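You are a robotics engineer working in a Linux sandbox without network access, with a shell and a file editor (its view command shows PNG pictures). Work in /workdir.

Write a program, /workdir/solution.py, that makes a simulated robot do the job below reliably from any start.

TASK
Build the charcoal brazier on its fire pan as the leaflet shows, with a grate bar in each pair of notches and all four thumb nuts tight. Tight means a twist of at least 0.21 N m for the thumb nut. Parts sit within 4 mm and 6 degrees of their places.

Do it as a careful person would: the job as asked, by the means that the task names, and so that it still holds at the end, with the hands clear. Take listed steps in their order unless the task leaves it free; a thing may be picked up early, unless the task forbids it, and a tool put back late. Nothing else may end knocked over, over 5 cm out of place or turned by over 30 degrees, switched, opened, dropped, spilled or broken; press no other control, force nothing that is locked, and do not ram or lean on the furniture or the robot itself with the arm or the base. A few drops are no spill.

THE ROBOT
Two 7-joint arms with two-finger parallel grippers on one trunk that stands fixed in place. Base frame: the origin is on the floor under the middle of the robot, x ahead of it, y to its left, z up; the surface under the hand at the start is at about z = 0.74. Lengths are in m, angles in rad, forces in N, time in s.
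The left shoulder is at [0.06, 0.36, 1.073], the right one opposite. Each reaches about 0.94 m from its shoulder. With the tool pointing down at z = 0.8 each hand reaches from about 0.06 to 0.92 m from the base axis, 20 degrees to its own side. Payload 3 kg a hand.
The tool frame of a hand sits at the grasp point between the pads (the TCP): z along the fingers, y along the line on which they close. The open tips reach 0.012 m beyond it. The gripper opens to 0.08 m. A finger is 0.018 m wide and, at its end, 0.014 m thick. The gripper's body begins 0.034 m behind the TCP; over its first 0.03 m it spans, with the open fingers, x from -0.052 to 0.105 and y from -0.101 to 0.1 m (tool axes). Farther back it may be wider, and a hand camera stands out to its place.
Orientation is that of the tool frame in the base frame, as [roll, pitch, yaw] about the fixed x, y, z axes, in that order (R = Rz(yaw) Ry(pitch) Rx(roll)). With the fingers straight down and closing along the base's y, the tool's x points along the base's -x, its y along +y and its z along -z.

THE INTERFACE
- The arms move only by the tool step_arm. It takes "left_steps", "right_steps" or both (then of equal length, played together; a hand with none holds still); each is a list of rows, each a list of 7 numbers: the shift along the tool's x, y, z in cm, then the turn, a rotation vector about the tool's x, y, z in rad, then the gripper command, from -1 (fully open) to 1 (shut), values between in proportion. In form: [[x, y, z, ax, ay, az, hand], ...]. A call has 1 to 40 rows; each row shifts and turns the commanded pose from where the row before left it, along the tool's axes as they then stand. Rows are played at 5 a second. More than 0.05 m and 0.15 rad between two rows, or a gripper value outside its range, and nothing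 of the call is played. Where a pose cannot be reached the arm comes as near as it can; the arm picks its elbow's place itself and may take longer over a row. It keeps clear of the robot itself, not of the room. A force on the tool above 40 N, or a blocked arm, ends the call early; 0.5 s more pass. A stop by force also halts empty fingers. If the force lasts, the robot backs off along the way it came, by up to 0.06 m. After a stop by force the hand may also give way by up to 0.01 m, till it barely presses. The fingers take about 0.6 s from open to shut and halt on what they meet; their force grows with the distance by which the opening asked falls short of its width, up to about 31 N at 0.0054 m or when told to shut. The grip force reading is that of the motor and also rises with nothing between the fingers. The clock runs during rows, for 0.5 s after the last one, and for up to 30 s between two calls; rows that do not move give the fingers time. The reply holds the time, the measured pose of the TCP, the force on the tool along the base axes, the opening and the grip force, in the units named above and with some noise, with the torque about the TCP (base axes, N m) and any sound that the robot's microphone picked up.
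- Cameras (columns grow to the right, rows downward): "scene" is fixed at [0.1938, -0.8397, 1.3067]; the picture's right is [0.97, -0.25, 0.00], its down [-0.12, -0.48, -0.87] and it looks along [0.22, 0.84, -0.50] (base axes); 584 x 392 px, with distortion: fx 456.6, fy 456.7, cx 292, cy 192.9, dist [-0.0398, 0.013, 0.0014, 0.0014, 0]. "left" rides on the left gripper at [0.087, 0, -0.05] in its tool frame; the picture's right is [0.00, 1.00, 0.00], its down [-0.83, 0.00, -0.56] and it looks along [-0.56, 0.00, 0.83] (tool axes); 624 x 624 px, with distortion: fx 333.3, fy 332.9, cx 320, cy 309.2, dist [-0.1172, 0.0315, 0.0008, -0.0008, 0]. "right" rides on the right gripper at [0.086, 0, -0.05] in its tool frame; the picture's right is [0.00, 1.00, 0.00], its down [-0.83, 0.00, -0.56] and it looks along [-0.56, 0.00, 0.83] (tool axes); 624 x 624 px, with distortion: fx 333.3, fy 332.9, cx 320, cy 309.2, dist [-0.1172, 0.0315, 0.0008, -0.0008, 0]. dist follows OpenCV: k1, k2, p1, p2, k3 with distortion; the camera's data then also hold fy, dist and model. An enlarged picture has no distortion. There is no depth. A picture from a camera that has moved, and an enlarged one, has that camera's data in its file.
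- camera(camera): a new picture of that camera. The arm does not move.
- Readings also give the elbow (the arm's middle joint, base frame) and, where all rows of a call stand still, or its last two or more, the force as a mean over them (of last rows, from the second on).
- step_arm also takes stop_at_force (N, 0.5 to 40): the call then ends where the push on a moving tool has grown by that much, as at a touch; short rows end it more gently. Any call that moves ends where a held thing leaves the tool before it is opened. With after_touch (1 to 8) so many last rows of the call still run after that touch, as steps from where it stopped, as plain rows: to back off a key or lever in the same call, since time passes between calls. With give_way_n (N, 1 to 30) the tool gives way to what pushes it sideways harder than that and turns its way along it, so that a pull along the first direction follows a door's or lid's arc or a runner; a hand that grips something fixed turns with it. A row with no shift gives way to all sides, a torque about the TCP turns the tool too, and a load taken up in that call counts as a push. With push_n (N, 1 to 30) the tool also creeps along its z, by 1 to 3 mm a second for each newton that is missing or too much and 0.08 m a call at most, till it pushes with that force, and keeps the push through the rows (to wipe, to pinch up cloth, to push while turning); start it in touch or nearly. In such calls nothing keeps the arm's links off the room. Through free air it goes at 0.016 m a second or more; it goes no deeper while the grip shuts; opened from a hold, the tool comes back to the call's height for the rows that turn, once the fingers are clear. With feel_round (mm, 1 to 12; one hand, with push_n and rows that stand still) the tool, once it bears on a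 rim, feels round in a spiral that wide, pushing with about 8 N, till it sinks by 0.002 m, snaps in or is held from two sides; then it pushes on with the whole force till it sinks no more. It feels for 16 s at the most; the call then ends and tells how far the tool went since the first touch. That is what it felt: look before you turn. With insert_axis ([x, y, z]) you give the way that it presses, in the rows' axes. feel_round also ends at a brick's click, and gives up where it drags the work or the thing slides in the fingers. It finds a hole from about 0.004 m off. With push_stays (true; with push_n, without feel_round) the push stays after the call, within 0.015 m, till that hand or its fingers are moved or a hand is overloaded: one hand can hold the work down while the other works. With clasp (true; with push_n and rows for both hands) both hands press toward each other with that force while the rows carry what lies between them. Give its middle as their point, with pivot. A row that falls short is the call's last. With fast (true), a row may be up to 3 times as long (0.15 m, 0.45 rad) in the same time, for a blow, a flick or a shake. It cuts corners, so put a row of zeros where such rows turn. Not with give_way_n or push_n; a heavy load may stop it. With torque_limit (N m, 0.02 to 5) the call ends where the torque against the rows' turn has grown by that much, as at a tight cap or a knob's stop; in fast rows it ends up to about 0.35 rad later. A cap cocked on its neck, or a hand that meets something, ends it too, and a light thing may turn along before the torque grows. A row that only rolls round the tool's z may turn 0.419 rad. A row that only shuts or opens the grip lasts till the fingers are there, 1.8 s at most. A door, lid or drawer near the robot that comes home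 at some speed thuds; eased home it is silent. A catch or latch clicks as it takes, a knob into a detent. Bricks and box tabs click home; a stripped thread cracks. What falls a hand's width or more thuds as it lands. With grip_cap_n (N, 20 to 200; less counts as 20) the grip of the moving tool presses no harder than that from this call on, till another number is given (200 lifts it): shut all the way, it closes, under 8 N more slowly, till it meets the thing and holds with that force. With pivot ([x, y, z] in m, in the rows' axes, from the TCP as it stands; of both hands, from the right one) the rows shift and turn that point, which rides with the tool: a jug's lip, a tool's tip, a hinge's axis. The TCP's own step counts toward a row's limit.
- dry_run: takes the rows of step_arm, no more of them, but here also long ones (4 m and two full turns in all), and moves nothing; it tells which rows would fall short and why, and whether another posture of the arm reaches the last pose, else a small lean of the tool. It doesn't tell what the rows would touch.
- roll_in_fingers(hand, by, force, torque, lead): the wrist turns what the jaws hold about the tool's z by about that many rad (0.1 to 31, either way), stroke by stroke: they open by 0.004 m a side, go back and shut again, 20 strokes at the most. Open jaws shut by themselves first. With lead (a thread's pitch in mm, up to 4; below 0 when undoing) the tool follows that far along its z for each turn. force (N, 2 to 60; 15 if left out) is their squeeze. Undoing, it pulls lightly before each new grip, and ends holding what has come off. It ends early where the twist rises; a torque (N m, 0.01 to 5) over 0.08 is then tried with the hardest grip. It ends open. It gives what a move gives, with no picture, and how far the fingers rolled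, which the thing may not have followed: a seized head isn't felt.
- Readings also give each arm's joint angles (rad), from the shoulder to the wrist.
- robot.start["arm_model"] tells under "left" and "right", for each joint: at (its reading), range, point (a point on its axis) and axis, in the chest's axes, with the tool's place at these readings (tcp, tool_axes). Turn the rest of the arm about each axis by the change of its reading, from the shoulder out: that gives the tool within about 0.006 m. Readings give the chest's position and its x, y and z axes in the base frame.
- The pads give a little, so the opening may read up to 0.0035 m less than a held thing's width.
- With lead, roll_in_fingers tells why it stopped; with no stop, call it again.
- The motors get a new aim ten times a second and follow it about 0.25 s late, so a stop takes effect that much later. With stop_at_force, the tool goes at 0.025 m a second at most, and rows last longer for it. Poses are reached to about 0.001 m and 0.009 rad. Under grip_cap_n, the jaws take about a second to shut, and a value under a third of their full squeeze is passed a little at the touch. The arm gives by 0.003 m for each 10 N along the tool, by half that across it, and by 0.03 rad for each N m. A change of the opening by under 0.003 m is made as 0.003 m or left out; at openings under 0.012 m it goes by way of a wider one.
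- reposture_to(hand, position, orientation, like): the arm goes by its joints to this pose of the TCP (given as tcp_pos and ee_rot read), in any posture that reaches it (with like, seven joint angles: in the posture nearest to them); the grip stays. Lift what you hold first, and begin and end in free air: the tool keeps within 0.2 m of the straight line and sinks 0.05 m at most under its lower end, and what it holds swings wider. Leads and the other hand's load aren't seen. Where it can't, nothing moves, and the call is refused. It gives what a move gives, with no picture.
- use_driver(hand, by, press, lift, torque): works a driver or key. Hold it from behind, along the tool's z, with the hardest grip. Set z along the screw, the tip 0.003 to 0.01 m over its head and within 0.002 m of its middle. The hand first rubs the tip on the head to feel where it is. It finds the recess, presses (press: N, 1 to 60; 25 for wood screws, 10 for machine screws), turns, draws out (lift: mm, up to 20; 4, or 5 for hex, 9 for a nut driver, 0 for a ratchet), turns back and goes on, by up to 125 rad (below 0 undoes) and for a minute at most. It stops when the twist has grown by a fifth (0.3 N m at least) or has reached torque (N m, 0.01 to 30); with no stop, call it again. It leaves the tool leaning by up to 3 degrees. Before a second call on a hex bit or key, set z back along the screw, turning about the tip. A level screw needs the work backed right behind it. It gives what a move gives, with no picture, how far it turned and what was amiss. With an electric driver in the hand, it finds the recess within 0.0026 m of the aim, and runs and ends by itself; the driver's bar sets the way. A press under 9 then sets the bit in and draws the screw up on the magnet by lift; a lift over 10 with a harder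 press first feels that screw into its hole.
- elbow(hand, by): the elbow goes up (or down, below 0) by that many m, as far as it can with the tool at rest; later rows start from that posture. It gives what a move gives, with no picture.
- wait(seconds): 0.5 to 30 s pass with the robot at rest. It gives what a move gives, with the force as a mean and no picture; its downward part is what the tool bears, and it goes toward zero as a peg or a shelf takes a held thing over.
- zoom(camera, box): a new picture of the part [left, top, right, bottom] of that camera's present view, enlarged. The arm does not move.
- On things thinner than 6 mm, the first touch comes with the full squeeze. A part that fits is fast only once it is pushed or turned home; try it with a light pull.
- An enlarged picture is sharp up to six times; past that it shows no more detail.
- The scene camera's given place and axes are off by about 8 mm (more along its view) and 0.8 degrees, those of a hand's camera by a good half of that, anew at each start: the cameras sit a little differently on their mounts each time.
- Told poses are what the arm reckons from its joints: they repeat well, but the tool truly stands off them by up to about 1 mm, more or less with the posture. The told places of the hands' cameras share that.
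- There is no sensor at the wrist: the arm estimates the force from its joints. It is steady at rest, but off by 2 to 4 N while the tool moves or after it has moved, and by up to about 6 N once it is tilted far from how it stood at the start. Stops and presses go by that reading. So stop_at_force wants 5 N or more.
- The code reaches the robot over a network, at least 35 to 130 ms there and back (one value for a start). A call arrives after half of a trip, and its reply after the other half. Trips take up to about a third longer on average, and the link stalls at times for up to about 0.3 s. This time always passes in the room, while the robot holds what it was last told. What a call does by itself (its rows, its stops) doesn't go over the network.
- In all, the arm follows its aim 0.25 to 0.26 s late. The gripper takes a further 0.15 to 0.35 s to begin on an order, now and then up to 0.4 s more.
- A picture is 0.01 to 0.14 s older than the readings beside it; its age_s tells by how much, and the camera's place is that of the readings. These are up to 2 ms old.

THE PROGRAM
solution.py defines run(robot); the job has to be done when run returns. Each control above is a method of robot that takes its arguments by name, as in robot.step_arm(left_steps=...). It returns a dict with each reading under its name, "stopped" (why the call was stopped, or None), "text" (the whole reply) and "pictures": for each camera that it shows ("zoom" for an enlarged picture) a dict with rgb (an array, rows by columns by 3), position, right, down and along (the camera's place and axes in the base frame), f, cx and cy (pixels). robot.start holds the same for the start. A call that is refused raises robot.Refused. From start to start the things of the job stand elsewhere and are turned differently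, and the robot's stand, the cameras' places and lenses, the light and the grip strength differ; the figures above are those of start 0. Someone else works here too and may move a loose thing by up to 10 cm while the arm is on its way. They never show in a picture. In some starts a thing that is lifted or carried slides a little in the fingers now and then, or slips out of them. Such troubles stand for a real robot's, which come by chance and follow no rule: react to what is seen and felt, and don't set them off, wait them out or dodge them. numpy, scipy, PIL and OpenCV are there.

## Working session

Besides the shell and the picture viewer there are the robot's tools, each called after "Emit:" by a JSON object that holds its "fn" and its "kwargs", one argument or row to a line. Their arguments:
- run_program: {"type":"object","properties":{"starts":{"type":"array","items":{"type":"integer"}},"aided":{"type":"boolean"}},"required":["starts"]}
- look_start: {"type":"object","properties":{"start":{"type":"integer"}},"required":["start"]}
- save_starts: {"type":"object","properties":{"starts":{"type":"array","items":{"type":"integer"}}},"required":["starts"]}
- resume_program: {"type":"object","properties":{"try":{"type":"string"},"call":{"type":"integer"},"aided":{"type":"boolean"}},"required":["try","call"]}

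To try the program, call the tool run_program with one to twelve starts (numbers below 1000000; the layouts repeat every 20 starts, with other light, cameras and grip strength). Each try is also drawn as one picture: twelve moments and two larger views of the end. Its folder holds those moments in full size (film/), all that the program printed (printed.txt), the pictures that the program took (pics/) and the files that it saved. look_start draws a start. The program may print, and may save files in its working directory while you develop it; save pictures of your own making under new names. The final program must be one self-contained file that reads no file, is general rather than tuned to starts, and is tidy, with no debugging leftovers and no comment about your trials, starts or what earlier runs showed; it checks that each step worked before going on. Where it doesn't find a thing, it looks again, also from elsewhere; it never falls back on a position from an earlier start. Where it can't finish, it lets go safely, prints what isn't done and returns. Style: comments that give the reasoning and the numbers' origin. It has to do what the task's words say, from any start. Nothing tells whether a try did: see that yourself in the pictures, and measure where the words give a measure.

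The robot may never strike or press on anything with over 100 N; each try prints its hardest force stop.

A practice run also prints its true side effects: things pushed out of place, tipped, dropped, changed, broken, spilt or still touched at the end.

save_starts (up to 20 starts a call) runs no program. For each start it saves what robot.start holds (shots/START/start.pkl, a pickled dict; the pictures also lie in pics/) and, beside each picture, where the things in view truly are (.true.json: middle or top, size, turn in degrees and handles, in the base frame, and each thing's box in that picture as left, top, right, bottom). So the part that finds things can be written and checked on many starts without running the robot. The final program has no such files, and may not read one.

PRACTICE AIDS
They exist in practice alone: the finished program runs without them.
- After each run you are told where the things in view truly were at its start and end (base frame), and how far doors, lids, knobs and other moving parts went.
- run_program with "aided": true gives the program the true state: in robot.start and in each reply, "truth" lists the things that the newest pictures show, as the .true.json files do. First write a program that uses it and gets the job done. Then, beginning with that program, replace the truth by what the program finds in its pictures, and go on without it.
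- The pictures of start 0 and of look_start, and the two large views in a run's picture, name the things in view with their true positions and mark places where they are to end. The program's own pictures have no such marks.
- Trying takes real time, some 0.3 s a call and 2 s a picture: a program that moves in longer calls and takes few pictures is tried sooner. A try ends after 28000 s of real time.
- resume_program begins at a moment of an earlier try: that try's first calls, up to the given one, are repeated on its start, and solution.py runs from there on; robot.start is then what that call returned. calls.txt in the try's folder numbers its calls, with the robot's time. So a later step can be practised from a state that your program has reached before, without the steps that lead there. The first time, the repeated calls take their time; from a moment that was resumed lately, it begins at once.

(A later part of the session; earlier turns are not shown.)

```bash
cd /workdir && cat src/z_dev.py src/z_run1.py src/z_exp.py lg.sh dev.py build.sh; ls runs
```

```text
# ---- development hooks
import re, pickle, time, os, sys, traceback
np.set_printoptions(precision=4, suppress=True, linewidth=200)
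_gf=[0]; _log=open('dbg.txt','w'); _n=[0]; _B=[None]; _calls=[0]
_p0=print
def dbg(*a): _p0(f'[{_calls[0]}]',*a,file=_log,flush=True)
def p6(T): return np.r_[T[:3,3]*1000,np.degrees(angles(T))].round(1)
def dump(view): return dict(view.__dict__, arm=view.arm.side, fields={})
_fit=fit
def fit(views,shape,T,freedom,screens=(),about=None,step=MM):
    R,m=_fit(views,shape,T,freedom,screens,about,step)
    who=sys._getframe(1).f_code.co_name
    quiet=who in ('sight_stud','fit_held')
    if who=='sight_stud' and sys._getframe(2).f_code.co_name!='calibrate': _marks.append(round(m,2))
    if who not in ('search','update','fit_held') and not (who=='sight_stud' and sys._getframe(2).f_code.co_name=='calibrate'):
        _n[0]+=1; A=T if about is None else about
        if not quiet: dbg(f'  fit#{_n[0]}',who,shape.name,f'{m:.2f}',p6(inv(A)@R@inv(T)@A))
        ims=[]
        for v in views[:3]:
            im=((v.rgb/255.)**0.75*255).astype(np.uint8); e=v.edges_of(shape,R,screens)
            for u,w in v.project(apply(R,e[:,:3])): cv2.circle(im,(int(u*16),int(w*16)),16,(0,255,255),-1,cv2.LINE_AA,4)
            ims.append(im)
        cv2.imwrite(f'fit{_n[0]:03d}.jpg',np.hstack(ims)[:,:,::-1])
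        if m<0.6 or who=='inspect': pickle.dump(([dump(v) for v in views],shape.name,T,freedom,[(s.shape.name,s.T) for s in screens],about,step,R,m),open(f'fit{_n[0]:03d}.pkl','wb'))
    return R,m
class Spy:
    def __init__(s,r): s.r=r; s.start=r.start; s.Refused=r.Refused
    def __getattr__(s,k):
        f=getattr(s.r,k)
        def g(**kw):
            r=f(**kw); _calls[0]+=1
            if k=='step_arm' and _B[0] and _B[0].arm: _gf[0]=r.get(_B[0].arm.side+'_grasp_force')
            if k=='dry_run':
                if 'every row' not in r['text']: dbg('  dry',sys._getframe(3).f_code.co_name,re.sub(r' hand would fall short| \(1 is at the shoulder\)','',r['text'])[:130])
            elif k not in ('camera','zoom'):
                a=_B[0].arm.side if _B[0] and _B[0].arm else 'left'
                if (r['stopped'] and 'changed by as much' not in r['stopped']) or k not in ('step_arm','wait') or 'push_n' in kw or 'sound' in r['text'] or 'short' in r['text']:
                    t=' '.join(l for l in r['text'].split('\n') if not l.startswith(('left_','right_','chest','time_s')))
                    t=re.sub(r'(left|right) joints allow a turn[^\]]*\]','',t).replace("the force on the tool changed by as much as was asked; the commanded pose now lies on the row's line, as far along as the tool got",'FORCE')
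                    dbg('  ',k,a,'p',np.array(r[a+'_tcp_pos']),'F',r[a+'_contact_force'],'w',r[a+'_width'],'|',t[:330])
            if r.get('truth') and k=='camera':
                _B[0].truth=r['truth']; a=_B[0].arm
                if a and a.held:
                    c=[t for t in r['truth'] if t['name'].split()[-1]==a.held.shape.name.split()[-1] and np.linalg.norm(t['centre']-a.T[:3,3])<0.08]
                    if c: dbg('  true in hand',(apply(inv(a.told),c[0]['centre'])*1000).round(1),'tilt',c[0].get('tilt'))
            return r
        return g
def traced(cls,name,after=None):
    f=getattr(cls,name)
    def g(s,*a,**k):
        t0=time.process_time()
        try: r=f(s,*a,**k)
        except Trouble as e: dbg(name,'TROUBLE',e); raise
        dbg(name,*(after(s,r,*a) if after else ()),f'{time.process_time()-t0:.0f}s')
        return r
    setattr(cls,name,g)
traced(Builder,'calibrate',lambda s,r:(s.arm.side,p6(s.bench.pan.T),(s.arm.errors*1000).round(1)))
traced(Bench,'update',lambda s,r,v:([(t.shape.name[:7],*(t.at[:2]*1000).round().astype(int).tolist()) for t in s.loose],))
traced(Builder,'take',lambda s,r,p,g:(s.arm.side,p.shape.name,p6(p.T)[[0,1,3]],'w',s.arm.opening,'g',_gf[0],'F',s.arm.force,'q',s.arm.joints.round(1)))
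_off=[]
def _lo(s,r,*a):
    o=list(_off); _off.clear(); return (round(r*1000,1),o,p6(inv(a[0])@s.arm.T),s.arm.force)
traced(Builder,'lower',_lo)
traced(Builder,'inspect',lambda s,r,*a:(r and p6(inv(a[0].T)@r.T),))
traced(Builder,'holds_fast',lambda s,r,*a:(r,))
traced(Builder,'shunt',lambda s,r,*a:(r,a[0].shape.name,p6(a[0].T)))
traced(Builder,'rake',lambda s,r,*a:(r,p6(a[0].T)))
traced(Builder,'set_down',lambda s,r,*a:(p6(a[0]),))
traced(Builder,'set_in')
traced(Builder,'pick_for')
traced(Builder,'find_pan',lambda s,r,*a:(p6(s.bench.pan.T),))

_rows=Arm.rows
def rows(s,targets,*a,**k):
    s.aim=targets[-1]; return _rows(s,targets,*a,**k)
Arm.rows=rows
_play=Arm.play
def play(s,rows,**o):
    r=_play(s,rows,**o)
    if VERBOSE and s.held and sys._getframe(2).f_code.co_name=='approach': _off.append(p6(inv(s.aim)@s.T)[:2].tolist())
    return r
Arm.play=play
VERBOSE=False
SHAPES={x.name:x for x in (POST,WIND,SIDE,BAR,RAIL,NUT,STUD,PAN,RACK,LEAFLET)}
def _th(t): return None if t is None else (t.shape.name,t.T)
def _un(t): return None if t is None else Thing(SHAPES[t[0]],t[1])
def checkpoint(b):
    e=b.bench
    pickle.dump(dict(start={k:b.robot.start[k] for k in ('arm_model','chest position')},arms=[(a.errors,a.asked,b.pan_for.get(a)) for a in b.arms],arm=b.arms.index(b.arm),
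      bench=([_th(t) for t in (e.pan,e.leaflet,e.rack)],[_th(t) for t in e.loose],[_th(t) for t in e.built],[i for i,x in enumerate(SLOTS) if any(x is y for y in e.slots)])),open(f'ck{_calls[0]}.pkl','wb'))
    dbg('checkpoint',len(e.built))
def resumed(robot):
    folder,call,*real=open('/workdir/resume.txt').read().split(); _calls[0]=int((real or [call])[0])
    d=pickle.load(open(f'/workdir/runs/{folder}/ck{call}.pkl','rb'))
    spy=Spy(robot); spy.start={**robot.start,**d['start']}
    b=Builder(spy); _B[0]=b
    for a,(er,asked,pan) in zip(b.arms,d['arms']): a.errors,a.asked,b.pan_for[a]=er,asked,pan
    b.arm=b.arms[d['arm']]; e=b.bench; x,l,bu,sl=d['bench']
    e.pan,e.leaflet,e.rack=[_un(t) for t in x]; e.loose=[_un(t) for t in l]; e.built=[_un(t) for t in bu]; e.slots=[SLOTS[i] for i in sl]
    return b
def begin(robot):
    if robot.start['time_s']>1: return resumed(robot)
    b=Builder(Spy(robot)); _B[0]=b; b.prepare(); b.arm.read(b.robot.wait(seconds=0.5)); checkpoint(b); return b

_marks=[]
def _pm(s,r,*a):
    m=list(_marks); _marks.clear(); return (p6(s.bench.pan.T)[[0,1,3]],m,f'#{_n[0]}')
traced(Builder,'measure_pan',_pm)
_fh=fit_held
def fit_held(views,shape,T,slide):
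    R,m=_fh(views,shape,T,slide); _n[0]+=1
    dbg(f'  fit#{_n[0]} held',f'{m:.2f}',p6(T)[[0,2]],'->',p6(R))
    ims=[]
    for v in views:
        im=((v.rgb/255.)**0.75*255).astype(np.uint8); e=v.edges_of(shape,v.hand@R)
        for u,w in v.project(apply(v.hand@R,e[:,:3])): cv2.circle(im,(int(u*16),int(w*16)),16,(0,255,255),-1,cv2.LINE_AA,4)
        ims.append(im)
    cv2.imwrite(f'fit{_n[0]:03d}.jpg',np.hstack(ims)[:,:,::-1])
    pickle.dump(([dump(v) for v in views],shape.name,T,slide,[],None,None,R,m),open(f'fit{_n[0]:03d}.pkl','wb'))
    return R,m

_grip=Arm.grip
def grip(s,o):
    r=_grip(s,o); return r
_print=print
def print(*a,**k):
    if 'file' not in k: dbg('PRINT',*a)
    _print(*a,**k)
def run(robot):
    try:
        b=begin(robot)
        if not b.bench.built:
            try: b.make_room()
            except Trouble as e: print('make_room',e); b.recover()
        for place in PLACES[len(b.bench.built):]:
            b.build_in(place); b.arm.read(b.robot.wait(seconds=0.5)); checkpoint(b)
        b.park(b.arm); print('DONE')
    except Trouble as e: print('TROUBLE',e)
    except Exception: print(traceback.format_exc()[-700:])
def run(robot):
    b=begin(robot); place=PLACES[4]
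    part,goal=b.pick_for(place); b.take(part,HANDLING[WIND].grasp); arm=b.arm
    b.measure_pan(yaw_of(b.bench.pan.T@goal)); target=b.bench.pan.T@goal
    b.travel(shift(target@inv(arm.held.T),[0,0,0.13])); b.measure_held(); dbg('held',p6(arm.held.T))
    seat=target@inv(arm.held.T)
    for dx,dy in ((0,0),(-1,0),(-2,0),(-3,0),(1,0),(2,0),(3,0),(0,1.2),(0,-1.2),(0,0)):
        S=seat@pose(dx*MM,dy*MM)
        start=arm.approach(S,np.array([104,98,93])*MM); out=[]
        v=arm.look(); z=arm.zoom(v,apply(arm.T,[-0.091,0,-0.08]),0.02)
        posts=[t for t in b.bench.brazier()[5:]]; near=min(posts,key=lambda t:np.linalg.norm(t.at[:2]-v.eye[:2]))
        T,m=fit([z],POST,near.T,[3*MM,3*MM,0,0,0,0.05],[Thing(WIND,v.hand@arm.held.T)],step=0.4*MM)
        dbg('offset',dx,dy,'err',p6(inv(S)@arm.T),'post in hand',p6(inv(arm.T)@T)[:2],round(m,2))
        F0,M0=arm.force,arm.torque
        for k in range(1,10):
            tgt=shift(S,[0,0,(93-1.5*k)*MM]); arm.play(arm.rows([tgt],0.01,start=start)+arm.still(2)); start=tgt
            R=arm.T[:3,:3].T; dF=R@(arm.force-F0); dM=R@(arm.torque-M0)
            out.append(f'{(arm.T[2,3]-S[2,3])*1000:.1f}:{dF[0]:.1f},{dF[1]:.1f},{dF[2]:.1f}|{dM[1]:.2f}')
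            if abs(dM[1])>0.45 or np.linalg.norm(dF)>5: break
        dbg('   ',' '.join(out))
        arm.rise(0.02,stride=0.005)
    b.measure_held()
#!/bin/bash
# lg.sh run [from-call] [to-call] [width]
awk -v n=${2:-0} -v m=${3:-99999} '{c=$1; gsub(/[\[\]]/,"",c); if (c+0>=n && c+0<=m) print}' runs/$1/dbg.txt | grep -v "relocate\|fit#.* inspect\|update\|pick_for [0-9]\|set_in [0-9]\|checkpoint\|PRINT" | sed 's/  */ /g; s/\[ /[/g; s/ [0-9]*s$//; s/ q \[.*//; s/stopped in row . (.* hand): //; s/the force on the tool changed by.*/FORCE/; s/the [a-z]* tool went since the first touch/went/' | cut -c1-${4:-170}
import glob, pickle, numpy as np, cv2, sys
np.set_printoptions(precision=4, suppress=True, linewidth=200)
exec(''.join(open(f).read() for f in sorted(glob.glob('src/[a-y]_*.py'))), globals())
from lv import mont
FLIPD=np.diag([-1.,1,-1])
class FakeArm:
    def __init__(s,l,errors=None):
        s.told=np.eye(4); s.told[:3,:3]=l['R']@FLIPD; s.told[:3,3]=l['p']; s.opening=l['w']; s.errors=np.zeros(13) if errors is None else errors
    def joint_axes(s): return np.zeros((7,6))
def draw(view,things,screens=(),col=(0,255,255),im=None):
    im=((view.rgb/255.)**0.75*255).astype(np.uint8) if im is None else im
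    for t in things:
        e=view.edges_of(t.shape,t.T,[s for s in screens if s is not t])
        for u,v in view.project(apply(t.T,e[:,:3])): cv2.circle(im,(int(u*16),int(v*16)),12,col,-1,cv2.LINE_AA,4)
    return im
def undump(d):
    v=View.__new__(View); v.__dict__.update(d); v.fields={}; return v
def load(s):
    f=glob.glob(f'runs/009_start{s}/log.pkl')+glob.glob(f'runs/007_start{s}/log.pkl')
    o=pickle.load(open(f[0],'rb'))
    return [undump(d) for d in o['survey']], o
def ray(v,uv):
    p=cv2.undistortPoints(np.array([[uv]],float),np.array([[v.f[0],0,v.centre[0]],[0,v.f[1],v.centre[1]],[0,0,1]]),None if v.dist is None else np.array(v.dist))[0,0]
    d=v.T[:3,:3]@np.r_[p,1]; return v.eye,d/np.linalg.norm(d)
def tri(obs):
    A=0;b=0
    for v,uv in obs:
        e,d=ray(v,uv); M=np.eye(3)-np.outer(d,d); A=A+M; b=b+M@e
    return np.linalg.solve(A,b)
def onz(v,uv,z):
    e,d=ray(v,uv); return e+d*(z-e[2])/d[2]
STARTS=[0,1,2,3,4,5,6,7,8,9,11,12,13,14]
SH={x.name:x for x in (POST,WIND,SIDE,BAR,RAIL,NUT,STUD,PAN,RACK,LEAFLET)}
def p6(T): return np.r_[T[:3,3]*1000,np.degrees(angles(T))].round(1)
def loadfit(run,n):
    V,name,T,fr,scr,about,step,R,m=pickle.load(open(f'runs/{run}/fit{n:03d}.pkl','rb'))
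    return [undump(v) for v in V],SH[name],T,[Thing(SH[a],b) for a,b in scr],R
#!/bin/bash
cd /workdir; cat src/[a-y]_*.py $1 > solution.py; python3 -c "import ast;ast.parse(open('solution.py').read())"; wc -l solution.py
002_start1
003_start1
004_start1
005_start1
006_start0
006_start1
006_start2
006_start3
006_start4
006_start5
006_start6
006_start7
006_start8
006_start9
007_start11
007_start12
008_start0
009_start0
009_start1
009_start13
009_start14
009_start2
009_start3
009_start4
009_start5
009_start6
009_start7
009_start8
009_start9
010_start2
010_start8
011_start2
012_start2
013_start2
014_start2
015_start2
016_start2
017_start2
018_start2
019_start2
020_start2
021_start2
022_start0
022_start1
022_start11
022_start12
022_start13
022_start3
022_start4
022_start6
023_start0
```

```bash
cd /workdir && ./lg.sh 022_start11 150 480 190 | head -90
```

```text
[154] take left post [594.4 28.9 -61.7] w 0.0259 g 29.6 F [0.1 0.9 -1.6]
[156] true in hand [0.5 0.6 -40.1] tilt 1
[160] measure_pan [399.6 59.3 0. ] [0.71, 0.71, 0.75, 0.63] #9
[162] true in hand [0.5 0.7 -41. ] tilt 0
[163] fit#10 held 0.79 [0.5 -40.2] -> [0.7 -0.6 -41.2 0.1 -0.2 0.3]
[163] fit#11 held 0.79 [0.5 -40.2] -> [0.7 -0.6 -41.2 0.1 -0.2 0.3]
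[169] lower -0.0 [] [-0.8 0.3 -0. 0. -0.1 -0. ] [-0.6 0.1 -0.9]
[179] inspect [0.6 0.4 -0.3 -0.1 0. 0. ]
[193] step_arm right p [0.4794 -0.1083 0.8481] F [0.0, 1.0, -3.6] w 0.0 | the held thing left the tool; the commanded pose is now the measured one
[193] take TROUBLE the post slipped out of the fingers
[200] measure_pan [399.6 60. -0.1] [0.75, 0.65, 0.66, 0.58] #19
[228] inspect None
[241] take right post [476.8 -108.8 111.2] w 0.0259 g 29.6 F [-0.7 -0.1 -1.4]
[243] true in hand [-0.5 0.7 -38.1] tilt 0
[247] measure_pan [399.5 60.2 -0. ] [0.73, 0.58, 0.74, 0.56] #27
[249] true in hand [-0.8 1. -38.2] tilt 0
[250] fit#28 held 0.79 [-0.4 -39.3] -> [-0.9 0.9 -39.4 -0.4 -0.4 0.2]
[250] fit#29 held 0.79 [-0.4 -39.3] -> [-0.9 0.9 -39.4 -0.4 -0.4 0.2]
[256] lower 0.0 [] [-0.6 0. 0. -0.2 0.2 0.1] [0.8 0.5 1. ]
[266] inspect [-0.1 -0.9 0.2 0. 0. 0. ]
[278] take right post [392.8 -386.3 4.2] w 0.0259 g 30.2 F [0.7 1.4 -2.8]
[280] true in hand [1. 0.8 -37.9] tilt 0
[284] measure_pan [399.3 60.4 -0. ] [0.7, 0.55, 0.75, 0.55] #37
[286] true in hand [0.7 0.4 -38.7] tilt 0
[287] fit#38 held 0.82 [0.1 -40. ] -> [0.7 0.6 -39.6 0.1 -0.3 0. ]
[287] fit#39 held 0.82 [0.1 -40. ] -> [0.6 0.6 -39.6 0. -0.3 0. ]
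[293] lower 0.5 [] [-0.7 -0.2 0.5 -0.3 -0. 0.1] [0.9 -0.4 0.4]
[303] inspect [-0.3 -0.1 -0.1 -0.2 0. 0. ]
[317] take left post [335.1 -333. -121.5] w 0.0259 g 30.0 F [-0.2 0. -1.4]
[319] true in hand [-0. -0.1 -41.1] tilt 0
[323] measure_pan [399.7 59.2 0.1] [0.67, 0.72, 0.79, 0.62] #47
[325] true in hand [-0.1 0.1 -41.2] tilt 0
[326] fit#48 held 0.86 [0.6 -41.2] -> [0.1 -0.5 -40.7 0.2 0. 0.5]
[326] fit#49 held 0.86 [0.6 -41.2] -> [0.1 -0.5 -40.7 0.3 0. 0.5]
[331] lower 98.3 [] [0.3 -0.4 98.3 -0.1 -0.2 -0. ] [-0.3 0. 0.3]
[332] step_arm left p [0.3049 -0.0551 0.868 ] F [0.5, 1.2, -0.7] w 0.0259 | went: [-0.0011, 0.0008, -0.0797]
[333] lower 4.1 [] [-0.2 -0.3 4.1 -0.1 -0.2 -0.1] [-0.4 -0.8 1.2]
[334] step_arm left p [0.3003 -0.0506 0.8529] F [-4.4, -7.3, 8.2] w 0.0259 | went: [-0.0049, 0.0051, -0.0009]
[335] lower 3.2 [] [-4.9 -4.2 3.1 -0.2 -0.5 0. ] [-1.9 1. 1.2]
[336] step_arm left p [0.296 -0.0503 0.8523] F [-0.9, -0.8, 6.0] w 0.0259 | went: [-0.0056, 0.0004, -0.0007]
[337] lower 2.7 [] [-4.7 -8.8 2.6 -0. -0.5 0.1] [0.9 0.4 3.1]
[340] true in hand [-0.7 0. -43.1] tilt 1
[344] measure_pan TROUBLE the fire pan is no longer where it was
[344] set_in TROUBLE the fire pan is no longer where it was
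[347] lower 2.6 [] [-0.4 0.2 2.6 -0.1 -0.2 0.1] [-1.3 0.6 0.2]
[349] set_down [335.1 -333. 785. -121.5 0. 0. ]
[356] measure_pan TROUBLE the fire pan is no longer where it was
[359] fit#58 find_pan fire pan 0.79 [1.4 -1.7 -3.6 0.5 0. 0. ]
[359] find_pan [394.4 61.2 740. -1.5 0. 0. ]
[387] inspect None
[400] take left post [335.9 -332.3 -121.9] w 0.0259 g 29.6 F [-0.3 1.2 -1.9]
[402] true in hand [-1.1 0.6 -40. ] tilt 0
[406] measure_pan [394.6 60.6 -1.9] [0.09, 0.29, 0.2, 0.61, 0.1, 0.31, 0.14, 0.57, 0.69, 0.72, 0.77, 0.63] #66
[408] true in hand [-1.2 -0.1 -39.5] tilt 0
[409] fit#67 held 0.84 [-0.5 -39.7] -> [-0.8 -0.3 -39.6 0.2 0. 0.5]
[409] fit#68 held 0.84 [-0.5 -39.7] -> [-0.8 -0.3 -39.5 0.3 -0. 0.5]
[414] lower 97.9 [] [0.2 -0.5 97.9 -0.1 -0.3 -0.1] [-0.7 0.1 0.9]
[415] step_arm left p [0.2957 -0.0513 0.8667] F [-0.2, 0.4, -2.0] w 0.0259 | went: [-0.001, 0.0008, -0.0798]
[416] lower 0.2 [] [0.1 -0.3 0.2 -0. 0.1 -0.3] [0.5 0.2 -1. ]
[426] inspect [-0.7 0.3 0. -0.4 0. 0. ]
[438] take right vented wind plate [555.6 -259.9 78.8] w 0.0026 g 29.6 F [0.9 -0.5 -3.1]
[440] true in hand [15.7 0.2 -37. ] tilt 0
[444] measure_pan [394.6 61.7 -2. ] [0.71, 0.49, 0.71, 0.59] #76
[446] true in hand [16.1 1. -36.4] tilt 0
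[448] fit#77 held 0.75 [16. -38.4] -> [15.7 0.7 -38.3 -0.1 0.9 -0. ]
[448] fit#78 held 0.74 [16. -38.4] -> [15.5 0.7 -38.6 -0.2 1.2 -0. ]
[453] lower 0.0 [] [0.5 -0.5 0. -0. 0. -0.1] [-0.4 0.4 4.7]
[463] inspect [-0. -0.5 -0.2 0. 0. 0. ]
[473] take right vented wind plate [510.8 -251.5 78.8] w 0.0026 g 29.7 F [0.4 0.3 -3.5]
[475] true in hand [16.7 0. -36.5] tilt 0
[479] measure_pan [394.8 61.5 -2. ] [0.69, 0.52, 0.7, 0.53] #86
```

View /workdir/runs/022_start11/film.png

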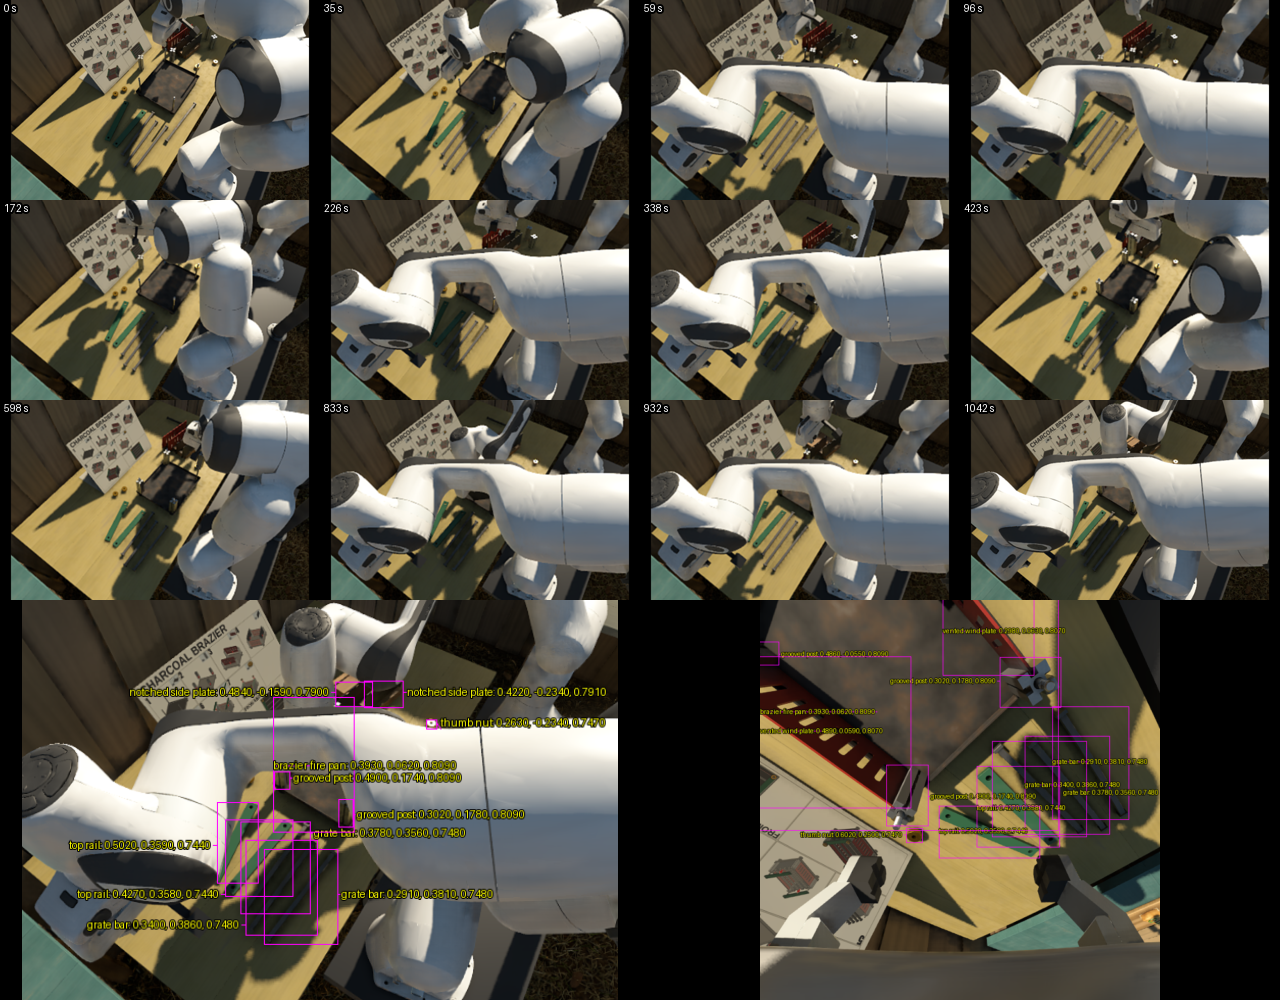

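```bash
cd /workdir && ./lg.sh 022_start11 480 9999 190 | grep -v "true in hand" | head -70
```

```text
[483] fit#87 held 0.78 [16.6 -37.8] -> [16.3 0.6 -37.1 -0.2 1.1 -0. ]
[483] fit#88 held 0.76 [16.6 -37.8] -> [16.1 0.6 -37. -0.2 1.3 -0. ]
[488] lower 0.0 [] [0.7 -0.6 0. -0.2 0. 0. ] [-1.2 0.6 1.9]
[498] inspect [-0.4 -0.5 -0.2 -0.1 0. 0. ]
[508] take right notched side plate [465.7 -242.7 78.6] w 0.0026 g 30.1 F [0.8 0.5 -1.6]
[514] measure_pan [394.5 61.6 -2. ] [0.62, 0.54, 0.74, 0.6] #96
[518] fit#97 held 0.77 [-0.1 -37.5] -> [-2.1 -0.1 -39.7 -0.2 3.8 -0. ]
[518] fit#98 held 0.75 [-0.1 -37.5] -> [-5. -0.2 -43. -0.3 7.2 -0. ]
[523] lower 86.7 [] [4.6 -0. 86.6 0.3 -0.2 0. ] [1.8 0.3 -2.1]
[524] step_arm right p [0.407 0.1763 0.9181] F [1.2, 1.8, 0.5] w 0.0026 | went: [0.0065, -0.0003, -0.0137] it sank and bears again, or is held from two sides; the commanded pose is now the m
[525] lower 70.3 [] [-5.1 0.2 70.8 0.7 -5.2 0.1] [3.7 -0.7 -1.6]
[526] step_arm right p [0.4097 0.1707 0.9097] F [1.6, 4.2, 3.4] w 0.0026 | went: [0.0008, -0.0047, -0.0045]
[527] lower 65.2 [] [-6.2 5.3 65.8 0.9 -6.2 -1.6] [2.5 1.1 -0.2]
[528] step_arm right p [0.4082 0.1692 0.9077] F [-0.8, -1.6, 1.9] w 0.0027 | went: [-0.0018, -0.0015, -0.0017]
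[529] lower 62.8 [] [-5. 6.6 63.3 0.4 -5.6 -2. ] [-0.8 -1.2 0.1]
[536] measure_pan [392.8 62.3 -1.5] [0.66, 0.55, 0.74, 0.61] #102
[540] fit#103 held 0.65 [-2.1 -39.7] -> [2.4 -0.5 -37.5 -0.2 -2.6 0. ]
[540] fit#104 held 0.66 [-2.1 -39.7] -> [-0.2 -0.6 -43.2 -0.3 1.3 -0. ]
[545] lower 81.6 [] [0.7 0.5 81.6 -0.1 -0.3 -0.1] [0.4 0.3 -1.2]
[546] step_arm right p [0.4056 0.1776 0.8968] F [1.1, -0.1, -1.3] w 0.0026 | went: [0.0084, 0.001, -0.0296] it sank and bears again, or is held from two sides; the commanded pose is now the 
[547] lower 42.1 [] [-8.2 -0.3 42.2 0. -7.6 -0.2] [0.4 -0.5 -2.4]
[548] step_arm right p [0.4074 0.1773 0.8785] F [2.0, 1.9, 1.6] w 0.0026 | went: [0.0013, 0.0002, -0.0115] it sank and bears again, or is held from two sides; the commanded pose is now the m
[549] lower 30.0 [] [-11.2 -1.2 30.2 1.2 -12.6 -0.6] [3.8 -0.5 0.4]
[550] step_arm right p [0.4062 0.1774 0.878 ] F [-0.3, -0.7, 6.2] w 0.0026 | went: [-0.0022, 0.0, -0.0006]
[551] lower 29.6 [] [-8.7 -1.2 29.8 3.6 -11.1 -0.7] [-1.1 0.2 0.5]
[558] measure_pan [392.6 61.9 -1.4] [0.65, 0.55, 0.74, 0.59] #108
[562] fit#109 held 0.22 [-0.2 -43.2] -> [-1. 0.2 -43.7 0.2 1.8 0. ]
[562] fit#110 held 0.48 [-0.2 -43.2] -> [-9. 0.6 -46. 0.5 10.9 0.1]
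[562] set_in TROUBLE the notched side plate has slid too far in the fingers
[565] set_down TROUBLE the right arm was stopped: FORCE
[568] set_down TROUBLE the right arm was stopped: FORCE
[573] set_down TROUBLE the right arm was stopped: FORCE
[579] lower 25.6 [] [5.3 -0.5 25. -0. -0.1 0. ] [0.7 0.1 2.6]
[580] step_arm right p [0.4665 -0.2424 0.8612] F [1.3, 1.6, 8.4] w 0.0026 | went: [0.0, 0.0, -0.0003]
[581] lower 24.9 [] [5.7 0. 24.2 0.1 0.1 0.2] [2.1 0.2 0.7]
[582] step_arm right p [0.4674 -0.2413 0.8609] F [-1.1, -1.5, 6.2] w 0.0026 | went: [0.0008, 0.0008, -0.0005]
[583] lower 24.6 [] [7. -0.4 23.7 -0.1 -0. 0.1] [0.8 0.3 1.5]
[584] step_arm right p [0.4662 -0.24 0.8604] F [1.8, 1.4, 7.9] w 0.0026 | went: [-0.001, 0.0001, -0.0003]
[585] lower 24.1 [] [6.9 0.3 23.2 0.1 -0. -0.3] [0.1 -1. -1.2]
[587] set_down [465.7 -242.7 791. 78.6 0. 0. ]
[594] measure_pan [392.7 61.8 -1.4] [0.73, 0.57, 0.67, 0.61] #114
[622] inspect None
[622] pick_for TROUBLE no notched side plate was found that can be taken
[629] measure_pan [393. 61.1 -1.4] [0.7, 0.63, 0.64, 0.63] #120
[657] inspect None
[657] pick_for TROUBLE no notched side plate was found that can be taken
```

```bash
cd /workdir && ./lg.sh 022_start13 150 9999 170 | grep -v "true in hand\|fit#.* held\|dry" | head -90
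```

```text
[163] take right thumb nut [557.5 -130.5 0. ] w 0.0272 g 36.8 F [-0.2 0.5 -1.2]
[166] lower -0.0 [] [-0.5 -0.5 -0. -0.2 -0. 0. ] [-0.8 1.6 -0.1]
[168] set_down [580. -180. 747. 90. 0. 0.]
[168] shunt True thumb nut [557.5 -130.5 747. 0. 0. 0. ]
[179] take right post [541.5 -424.6 -23.9] w 0.026 g 36.8 F [0.1 1.1 -1.9]
[185] measure_pan [400.4 9.7 0.1] [0.64, 0.56, 0.63, 0.56] #11
[193] lower 97.7 [] [-0.1 0.1 97.7 0.1 0.2 0. ] [0.6 1.4 -1.1]
[194] step_arm right p [0.4946 0.1252 0.8649] F [-0.3, 0.8, -1.9] w 0.026 | went: [-0.0001, -0.0018, -0.0804]
[195] lower -0.4 [] [-0.3 -0.3 -0.4 -0.1 -0.1 -0.1] [-0.2 -0.1 -1. ]
[205] inspect [0.2 0.4 -1. 0.1 0. 0. ]
[217] take right post [533.2 -282.4 84.9] w 0.026 g 37.0 F [0.4 1.1 -2.4]
[223] measure_pan [400.2 9.4 0.1] [0.63, 0.65, 0.64, 0.55] #21
[231] lower 97.8 [] [0.4 -0.4 97.8 0.1 0. 0.1] [-1.6 -0.4 0. ]
[232] step_arm right p [0.304 0.1251 0.8658] F [-1.0, 2.6, -1.5] w 0.026 | went: [-0.0002, -0.0004, -0.0801]
[233] lower -0.0 [] [0.1 -0.6 -0. -0.2 -0.2 0.1] [-0.8 1.5 0.6]
[243] inspect [0.3 -0.4 -0.6 0.1 0. 0. ]
[255] take right post [485.5 -402.4 56.2] w 0.026 g 37.3 F [0.3 0.4 -1.3]
[261] measure_pan [400.2 9.5 0.1] [0.63, 0.6, 0.64, 0.54] #31
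[270] lower -0.6 [] [-0.2 -0.7 -0.6 -0.2 0.1 0.1] [0.8 1.8 -1.1]
[280] inspect [0.5 0.1 -0.8 0.3 0. 0. ]
[292] take right post [323.1 -415.9 88.9] w 0.026 g 37.3 F [-0.5 1. -1.8]
[298] measure_pan [400.3 9.9 0.1] [0.66, 0.59, 0.61, 0.53] #41
[306] lower 97.6 [] [-0.5 -0.2 97.6 -0.2 0.1 0.2] [-1.3 1.4 0.3]
[307] step_arm right p [0.3041 -0.1051 0.8648] F [0.2, 0.8, -3.0] w 0.026 | went: [-0.0004, -0.0013, -0.0802]
[308] lower -0.5 [] [-0.8 0.4 -0.5 0.1 -0. -0. ] [-0.4 1.5 -1.9]
[318] inspect [-0. 0.4 -0.2 0.4 0. 0. ]
[328] take right vented wind plate [436.4 -264. 83.3] w 0.0025 g 37.2 F [-0.7 1.4 -1.6]
[334] measure_pan [400.5 9.7 0.1] [0.69, 0.6, 0.58, 0.52] #51
[343] lower -0.2 [] [0.6 0.8 -0.2 0. 0.2 -0.1] [-2.5 1.1 4.7]
[353] inspect [0.8 0.8 -0.9 0. -0. -0. ]
[363] take right vented wind plate [391.8 -258.7 83.2] w 0.0025 g 36.8 F [-1. 0.7 -1.7]
[369] measure_pan [400.5 9.7 0.1] [0.7, 0.62, 0.58, 0.52] #61
[378] lower 81.1 [] [2.8 -0.8 81.1 -0.1 -0.5 0.2] [2. -3.3 -0.5]
[379] step_arm right p [0.306 -0.0153 0.9081] F [0.3, 0.0, 0.6] w 0.0025 | went: [0.0015, -0.0081, -0.0174] it sank and bears again, or is held from two sides; the comman
[380] lower 63.1 [] [-6.4 -1.8 63.5 0.7 -7.1 1. ] [0.4 0.9 0.5]
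[381] step_arm right p [0.3092 -0.0145 0.9033] F [-0.6, 1.9, 0.3] w 0.0025 | went: [0.0028, 0.0008, -0.0048] it sank and bears again, or is held from two sides; the comma
[382] lower 58.2 [] [-5.9 -4.8 58.6 -1.6 -8.5 2.9] [-0.7 1.6 0.2]
[383] step_arm right p [0.307 -0.0123 0.9015] F [1.7, 1.4, -1.2] w 0.0025 | went: [-0.0021, 0.0023, -0.0017] it sank and bears again, or is held from two sides; the comma
[384] lower 56.5 [] [-3.8 -2.7 56.8 -2.4 -8.7 2.9] [0.5 1.1 0.1]
[391] measure_pan TROUBLE the fire pan is no longer where it was
[391] set_in TROUBLE the fire pan is no longer where it was
[397] lower 4.6 [] [-0. -0. 4.6 -0.2 0.2 0.2] [1.9 2. 0.3]
[398] step_arm right p [0.39 -0.2686 0.8274] F [-0.1, 3.3, 8.3] w 0.0025 | went: [0.001, 0.0045, -0.0058]
[399] lower -1.7 [] [0.9 0.1 -1.7 0.6 2. 0.3] [0.6 0.2 -1. ]
[401] set_down [391.8 -258.7 791. 83.2 0. 0. ]
[408] measure_pan TROUBLE the fire pan is no longer where it was
[411] fit#72 find_pan fire pan 0.65 [5.9 -2. -5.8 1. 0. 0. ]
[411] find_pan [407.8 9.8 740. -1. 0. 0. ]
[439] inspect None
[448] take left vented wind plate [391.4 -255.4 -96.1] w 0.0022 g 37.3 F [-1. -1.1 -1.1]
[454] measure_pan TROUBLE the fire pan is no longer where it was
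[454] set_in TROUBLE the fire pan is no longer where it was
[460] lower 18.1 [] [0.5 0.6 18.1 0.2 -0.1 0.1] [-0.3 -0.9 1.7]
[461] step_arm left p [0.3929 -0.2382 0.829 ] F [-0.1, -0.5, 1.5] w 0.0022 | went: [-0.0004, 0.0019, -0.0181] it sank and bears again, or is held from two sides; the comm
[462] lower -0.2 [] [-0.6 0.1 -0.2 -0.1 0.4 0.1] [-1.5 0.8 5.7]
[464] set_down [391.4 -255.4 791. -96.1 0. 0. ]
[471] measure_pan TROUBLE the fire pan is no longer where it was
[474] fit#85 find_pan fire pan 0.67 [0.6 -1.7 -1.1 0.2 0. 0. ]
[474] find_pan [408.5 10.3 740. -1.8 0. 0. ]
[502] inspect None
[513] take left vented wind plate [391.2 -254.9 -96. ] w 0.0022 g 37.4 F [-0.2 -0.3 -0.5]
[519] measure_pan TROUBLE the fire pan is no longer where it was
[519] set_in TROUBLE the fire pan is no longer where it was
[525] lower 18.0 [] [0.3 0.5 18. 0.1 -0.1 -0. ] [0. -0.6 0.6]
[526] step_arm left p [0.392 -0.2383 0.8291] F [0.2, 0.4, 0.7] w 0.0022 | went: [-0.0007, 0.0009, -0.0181] it sank and bears again, or is held from two sides; the command
[527] lower -0.1 [] [-0.1 0.5 -0.1 -0.2 -0. -0.1] [-0.4 -0.7 1. ]
[529] set_down [391.2 -254.9 791. -96. 0. 0. ]
[536] measure_pan TROUBLE the fire pan is no longer where it was
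[539] fit#98 find_pan fire pan 0.64 [1.5 -4. -2.2 -1.8 0. 0. ]
[539] find_pan [409.5 11. 740. -1.8 0. 0. ]
[567] inspect None
[567] pick_for TROUBLE no vented wind plate was found that can be taken
[574] measure_pan TROUBLE the fire pan is no longer where it was
[577] fit#105 find_pan fire pan 0.67 [0.1 -1. -2. 0.7 0. 0. ]
[577] find_pan [408.1 11. 740. -1.3 0. 0. ]
[605] inspect None
[605] pick_for TROUBLE no vented wind plate was found that can be taken
[612] measure_pan TROUBLE the fire pan is no longer where it was
[615] fit#112 find_pan fire pan 0.66 [0.9 -0.8 -1.2 0.3 0. 0. ]
[615] find_pan [408.9 11.2 740. -1.7 0. 0. ]
[643] inspect None
[643] pick_for TROUBLE no vented wind plate was found that can be taken
```

```bash
cd /workdir && ./lg.sh 022_start3 150 9999 150 | grep -v "true in hand\|fit#.* held\|dry" | cut -c1-140 | awk 'NR<=200' | grep -v "^\[[0-9]*\] measure_pan \[" | head -80
```

```text
[161] take left thumb nut [597.3 27.6 0. ] w 0.028 g 27.6 F [0.1 0.2 0.7]
[164] lower -0.1 [] [0.3 0.4 -0.1 -0.1 -0.2 -0. ] [-2.9 -0.3 4.9]
[166] set_down [640. 360. 747. -90. 0. 0.]
[166] shunt True thumb nut [597.3 27.6 747. 0. 0. 0. ]
[177] take left post [449.2 -108.3 -170.5] w 0.026 g 27.2 F [-0.4 0.2 -1.4]
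[191] lower 98.5 [] [-0.2 -0.3 98.5 -0.1 -0.1 0.2] [-0.5 0.3 1.2]
[192] step_arm left p [0.546 0.1744 0.8655] F [0.4, 0.8, -1.4] w 0.026 | went: [-0.0001, 0.0005, -0.0805]
[193] lower 0.6 [] [-0.4 0.5 0.6 0.1 0.2 0.1] [0.3 1.2 -0.1]
[203] inspect [0.5 0.6 0.2 0. 0. 0. ]
[217] take right post [675.3 -195.9 91.4] w 0.026 g 27.1 F [0.2 -0.6 -0.3]
[232] lower 0.5 [] [-0.4 -0.5 0.5 0.2 0.1 0.2] [0.9 -0.6 1.2]
[242] inspect [0.7 -0.3 -0. 0.5 0. 0. ]
[254] take right post [454.2 -452.4 47.8] w 0.026 g 26.8 F [-1.3 -0.9 -1.1]
[268] lower 98.4 [] [-1.4 0.2 98.4 -0.1 0. -0.3] [1. -0.3 2.2]
[269] step_arm right p [0.5457 -0.0557 0.8663] F [0.6, -0.4, -0.1] w 0.026 | went: [0.0004, -0.0002, -0.0802]
[270] lower 0.4 [] [0.3 -0.3 0.4 -0.1 0.1 0.4] [-0.4 -0.7 1.4]
[280] inspect [0. 0.5 0.4 0.1 0. 0. ]
[292] take right post [385.4 -114.6 120. ] w 0.026 g 26.7 F [0.6 -0.6 -1. ]
[306] lower 97.9 [] [-0.1 -0.8 97.9 0.2 0.1 0. ] [-0.5 -0.1 1.8]
[307] step_arm right p [0.3549 -0.0537 0.8667] F [-0.8, -0.5, -1.1] w 0.026 | went: [-0.001, 0.0007, -0.0796]
[308] lower 0.0 [] [0.7 -0.4 0. -0.3 0.2 0.1] [0.5 -0.6 2.2]
[318] inspect [0.6 0.7 -0.5 -0.2 0. 0. ]
[328] take right vented wind plate [539.6 -252.1 102.4] w 0.0025 g 26.6 F [-0.5 -1.1 -0.6]
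[343] lower 0.2 [] [-0.2 -0.9 0.2 0.2 0. 0.1] [-0.9 -1.3 4.8]
[353] inspect [-0.2 -0.4 0.4 0.1 0.1 0. ]
[363] take right vented wind plate [495.8 -261.7 102.4] w 0.0025 g 27.7 F [-0.3 -0.5 -0.6]
[378] lower -0.0 [] [-0.9 -0.6 -0. 0. -0.1 -0. ] [-1.1 -0.2 2.6]
[388] inspect [-1.2 -0.8 -0.5 0.1 0. 0. ]
[398] take right notched side plate [451.8 -271.4 102.4] w 0.0025 g 27.3 F [-0.1 0.3 -1. ]
[413] lower 1.8 [] [-1.3 0.2 1.8 -0.2 0.1 -0. ] [4. 0.1 -0.4]
[423] inspect [-1.6 -0.1 -0.1 0. 0. 0. ]
[433] take right notched side plate [408.2 -281.2 102.5] w 0.0025 g 26.8 F [-0.7 -0.1 -0.8]
[448] lower 0.4 [] [0.6 -0.1 0.4 -0. 0.2 -0.3] [-0.2 -0.1 1.6]
[458] inspect [0.3 -0.8 0.2 -0.1 -0.2 0. ]
[468] take right grate bar [391.9 360. 86.3] w 0.0097 g 27.3 F [-0.1 0.5 -1.8]
[483] lower 0.7 [] [0.6 0. 0.7 0. 0.2 -0.1] [-0.6 -0.4 0.6]
[493] inspect [0.8 0. 0.3 -0. 0.3 -0. ]
[505] take left grate bar [439.8 367.3 -85.1] w 0.0097 g 27.1 F [-0.1 -0.3 -2. ]
[520] lower 0.6 [] [-0.1 0.4 0.6 0.1 0.1 0. ] [0. -0.3 -2.3]
[530] inspect [0.1 -0.7 0.8 0.1 -0. -0. ]
[531] shunt False grate bar [343.7 66.5 748. 90. 0. 0. ]
[543] take left grate bar [276.7 466.2 90. ] w 0.0097 g 26.9 F [1.3 -0.2 -1.9]
[546] lower 0.5 [] [-0.9 0. 0.3 -0.1 0.2 -0. ] [0.7 0.4 -0.5]
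[548] set_down [430. 510. 748. -90. 0. 0.]
[548] shunt True grate bar [276.7 466.2 748. 90. 0. 0. ]
[557] take left grate bar [430.4 510.9 -90.2] w 0.0097 g 26.8 F [0.2 0.6 -2.4]
[572] lower 1.3 [] [0.1 0.1 1.3 -0.1 0. -0.1] [-0.6 0.2 -1. ]
[582] inspect [-0.5 0.1 1.1 -0.1 0. 0. ]
[583] shunt False grate bar [343.7 66.5 748. 90. 0. 0. ]
[583] rake False [343.7 66.5 748. 90. 0. 0. ]
[583] pick_for TROUBLE no grate bar was found that can be taken
[618] inspect None
[627] take right grate bar [341. 411.8 84.6] w 0.0097 g 27.2 F [-0.3 0.6 -0.9]
[628] step_arm right p [0.3354 0.3742 1.0455] F [-0.3, 0.0, -0.5] w 0.0097 | right hand out of reach, approached as far as the arm can: row 
[629] measure_pan TROUBLE the fire pan is no longer where it was
[629] set_in TROUBLE the fire pan is no longer where it was
[632] lower 0.4 [] [-0. 0.8 0.4 -0.1 -0. -0.1] [0.1 0.1 -0.7]
[634] set_down [341. 411.8 748. 84.6 0. 0. ]
[635] step_arm right p [0.337 0.3764 1.0422] F [0.4, 0.0, 0.1] w 0.0198 | right hand out of reach, approached as far as the arm can: row 13 
[636] step_arm right p [0.3366 0.374 1.0519] F [-0.3, 0.8, 1.1] w 0.0198 | right hand out of reach, approached as far as the arm can: row 1 
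[637] measure_pan TROUBLE the fire pan is no longer where it was
[638] step_arm right p [0.3363 0.373 1.0589] F [-0.3, -1.1, 0.8] w 0.0198 | right hand out of reach, approached as far as the arm can: row 1
[640] fit#126 find_pan fire pan 0.65 [-1.9 1.1 -2.1 0.1 0. 0. ]
[640] find_pan [472.1 46.1 740. 0.1 0. 0. ]
[668] inspect None
[673] step_arm right p [0.3317 0.3598 1.0972] F [-0.1, -0.2, 1.9] w 0.0262 | right hand out of reach, approached as far as the arm can: row 
[680] take right grate bar [341.1 413.4 84.7] w 0.0097 g 27.2 F [-0.5 0.3 -1. ]
[681] step_arm right p [0.3362 0.3784 1.0265] F [0.0, 0.2, -1.5] w 0.0097 | right hand out of reach, approached as far as the arm can: row 7
[682] measure_pan TROUBLE the fire pan is no longer where it was
[682] set_in TROUBLE the fire pan is no longer where it was
[685] lower -0.1 [] [-0.2 -0.1 -0.1 0. -0.1 -0. ] [-0.5 -0.3 1.2]
[687] set_down [341.1 413.4 748. 84.7 0. 0. ]
[688] step_arm right p [0.3377 0.3778 1.0316] F [-0.6, -0.4, 0.7] w 0.0198 | right hand out of reach, approached as far as the arm can: row 
[689] step_arm right p [0.3371 0.3765 1.0376] F [-1.0, -0.4, 1.2] w 0.0198 | right hand out of reach, approached as far as the arm can: row 
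[690] measure_pan TROUBLE the fire pan is no longer where it was
[691] step_arm right p [0.3369 0.3758 1.0431] F [-1.3, -0.6, 1.2] w 0.0198 | right hand out of reach, approached as far as the arm can: row 
[693] fit#131 find_pan fire pan 0.64 [-1.9 2.1 -1.8 0.1 0. 0. ]
[693] find_pan [472.1 47.1 740. 0.1 0. 0. ]
[721] inspect None
[726] step_arm right p [0.3376 0.3578 1.0939] F [-0.9, -0.9, 0.9] w 0.026 | right hand out of reach, approached as far as the arm can: row 2
```

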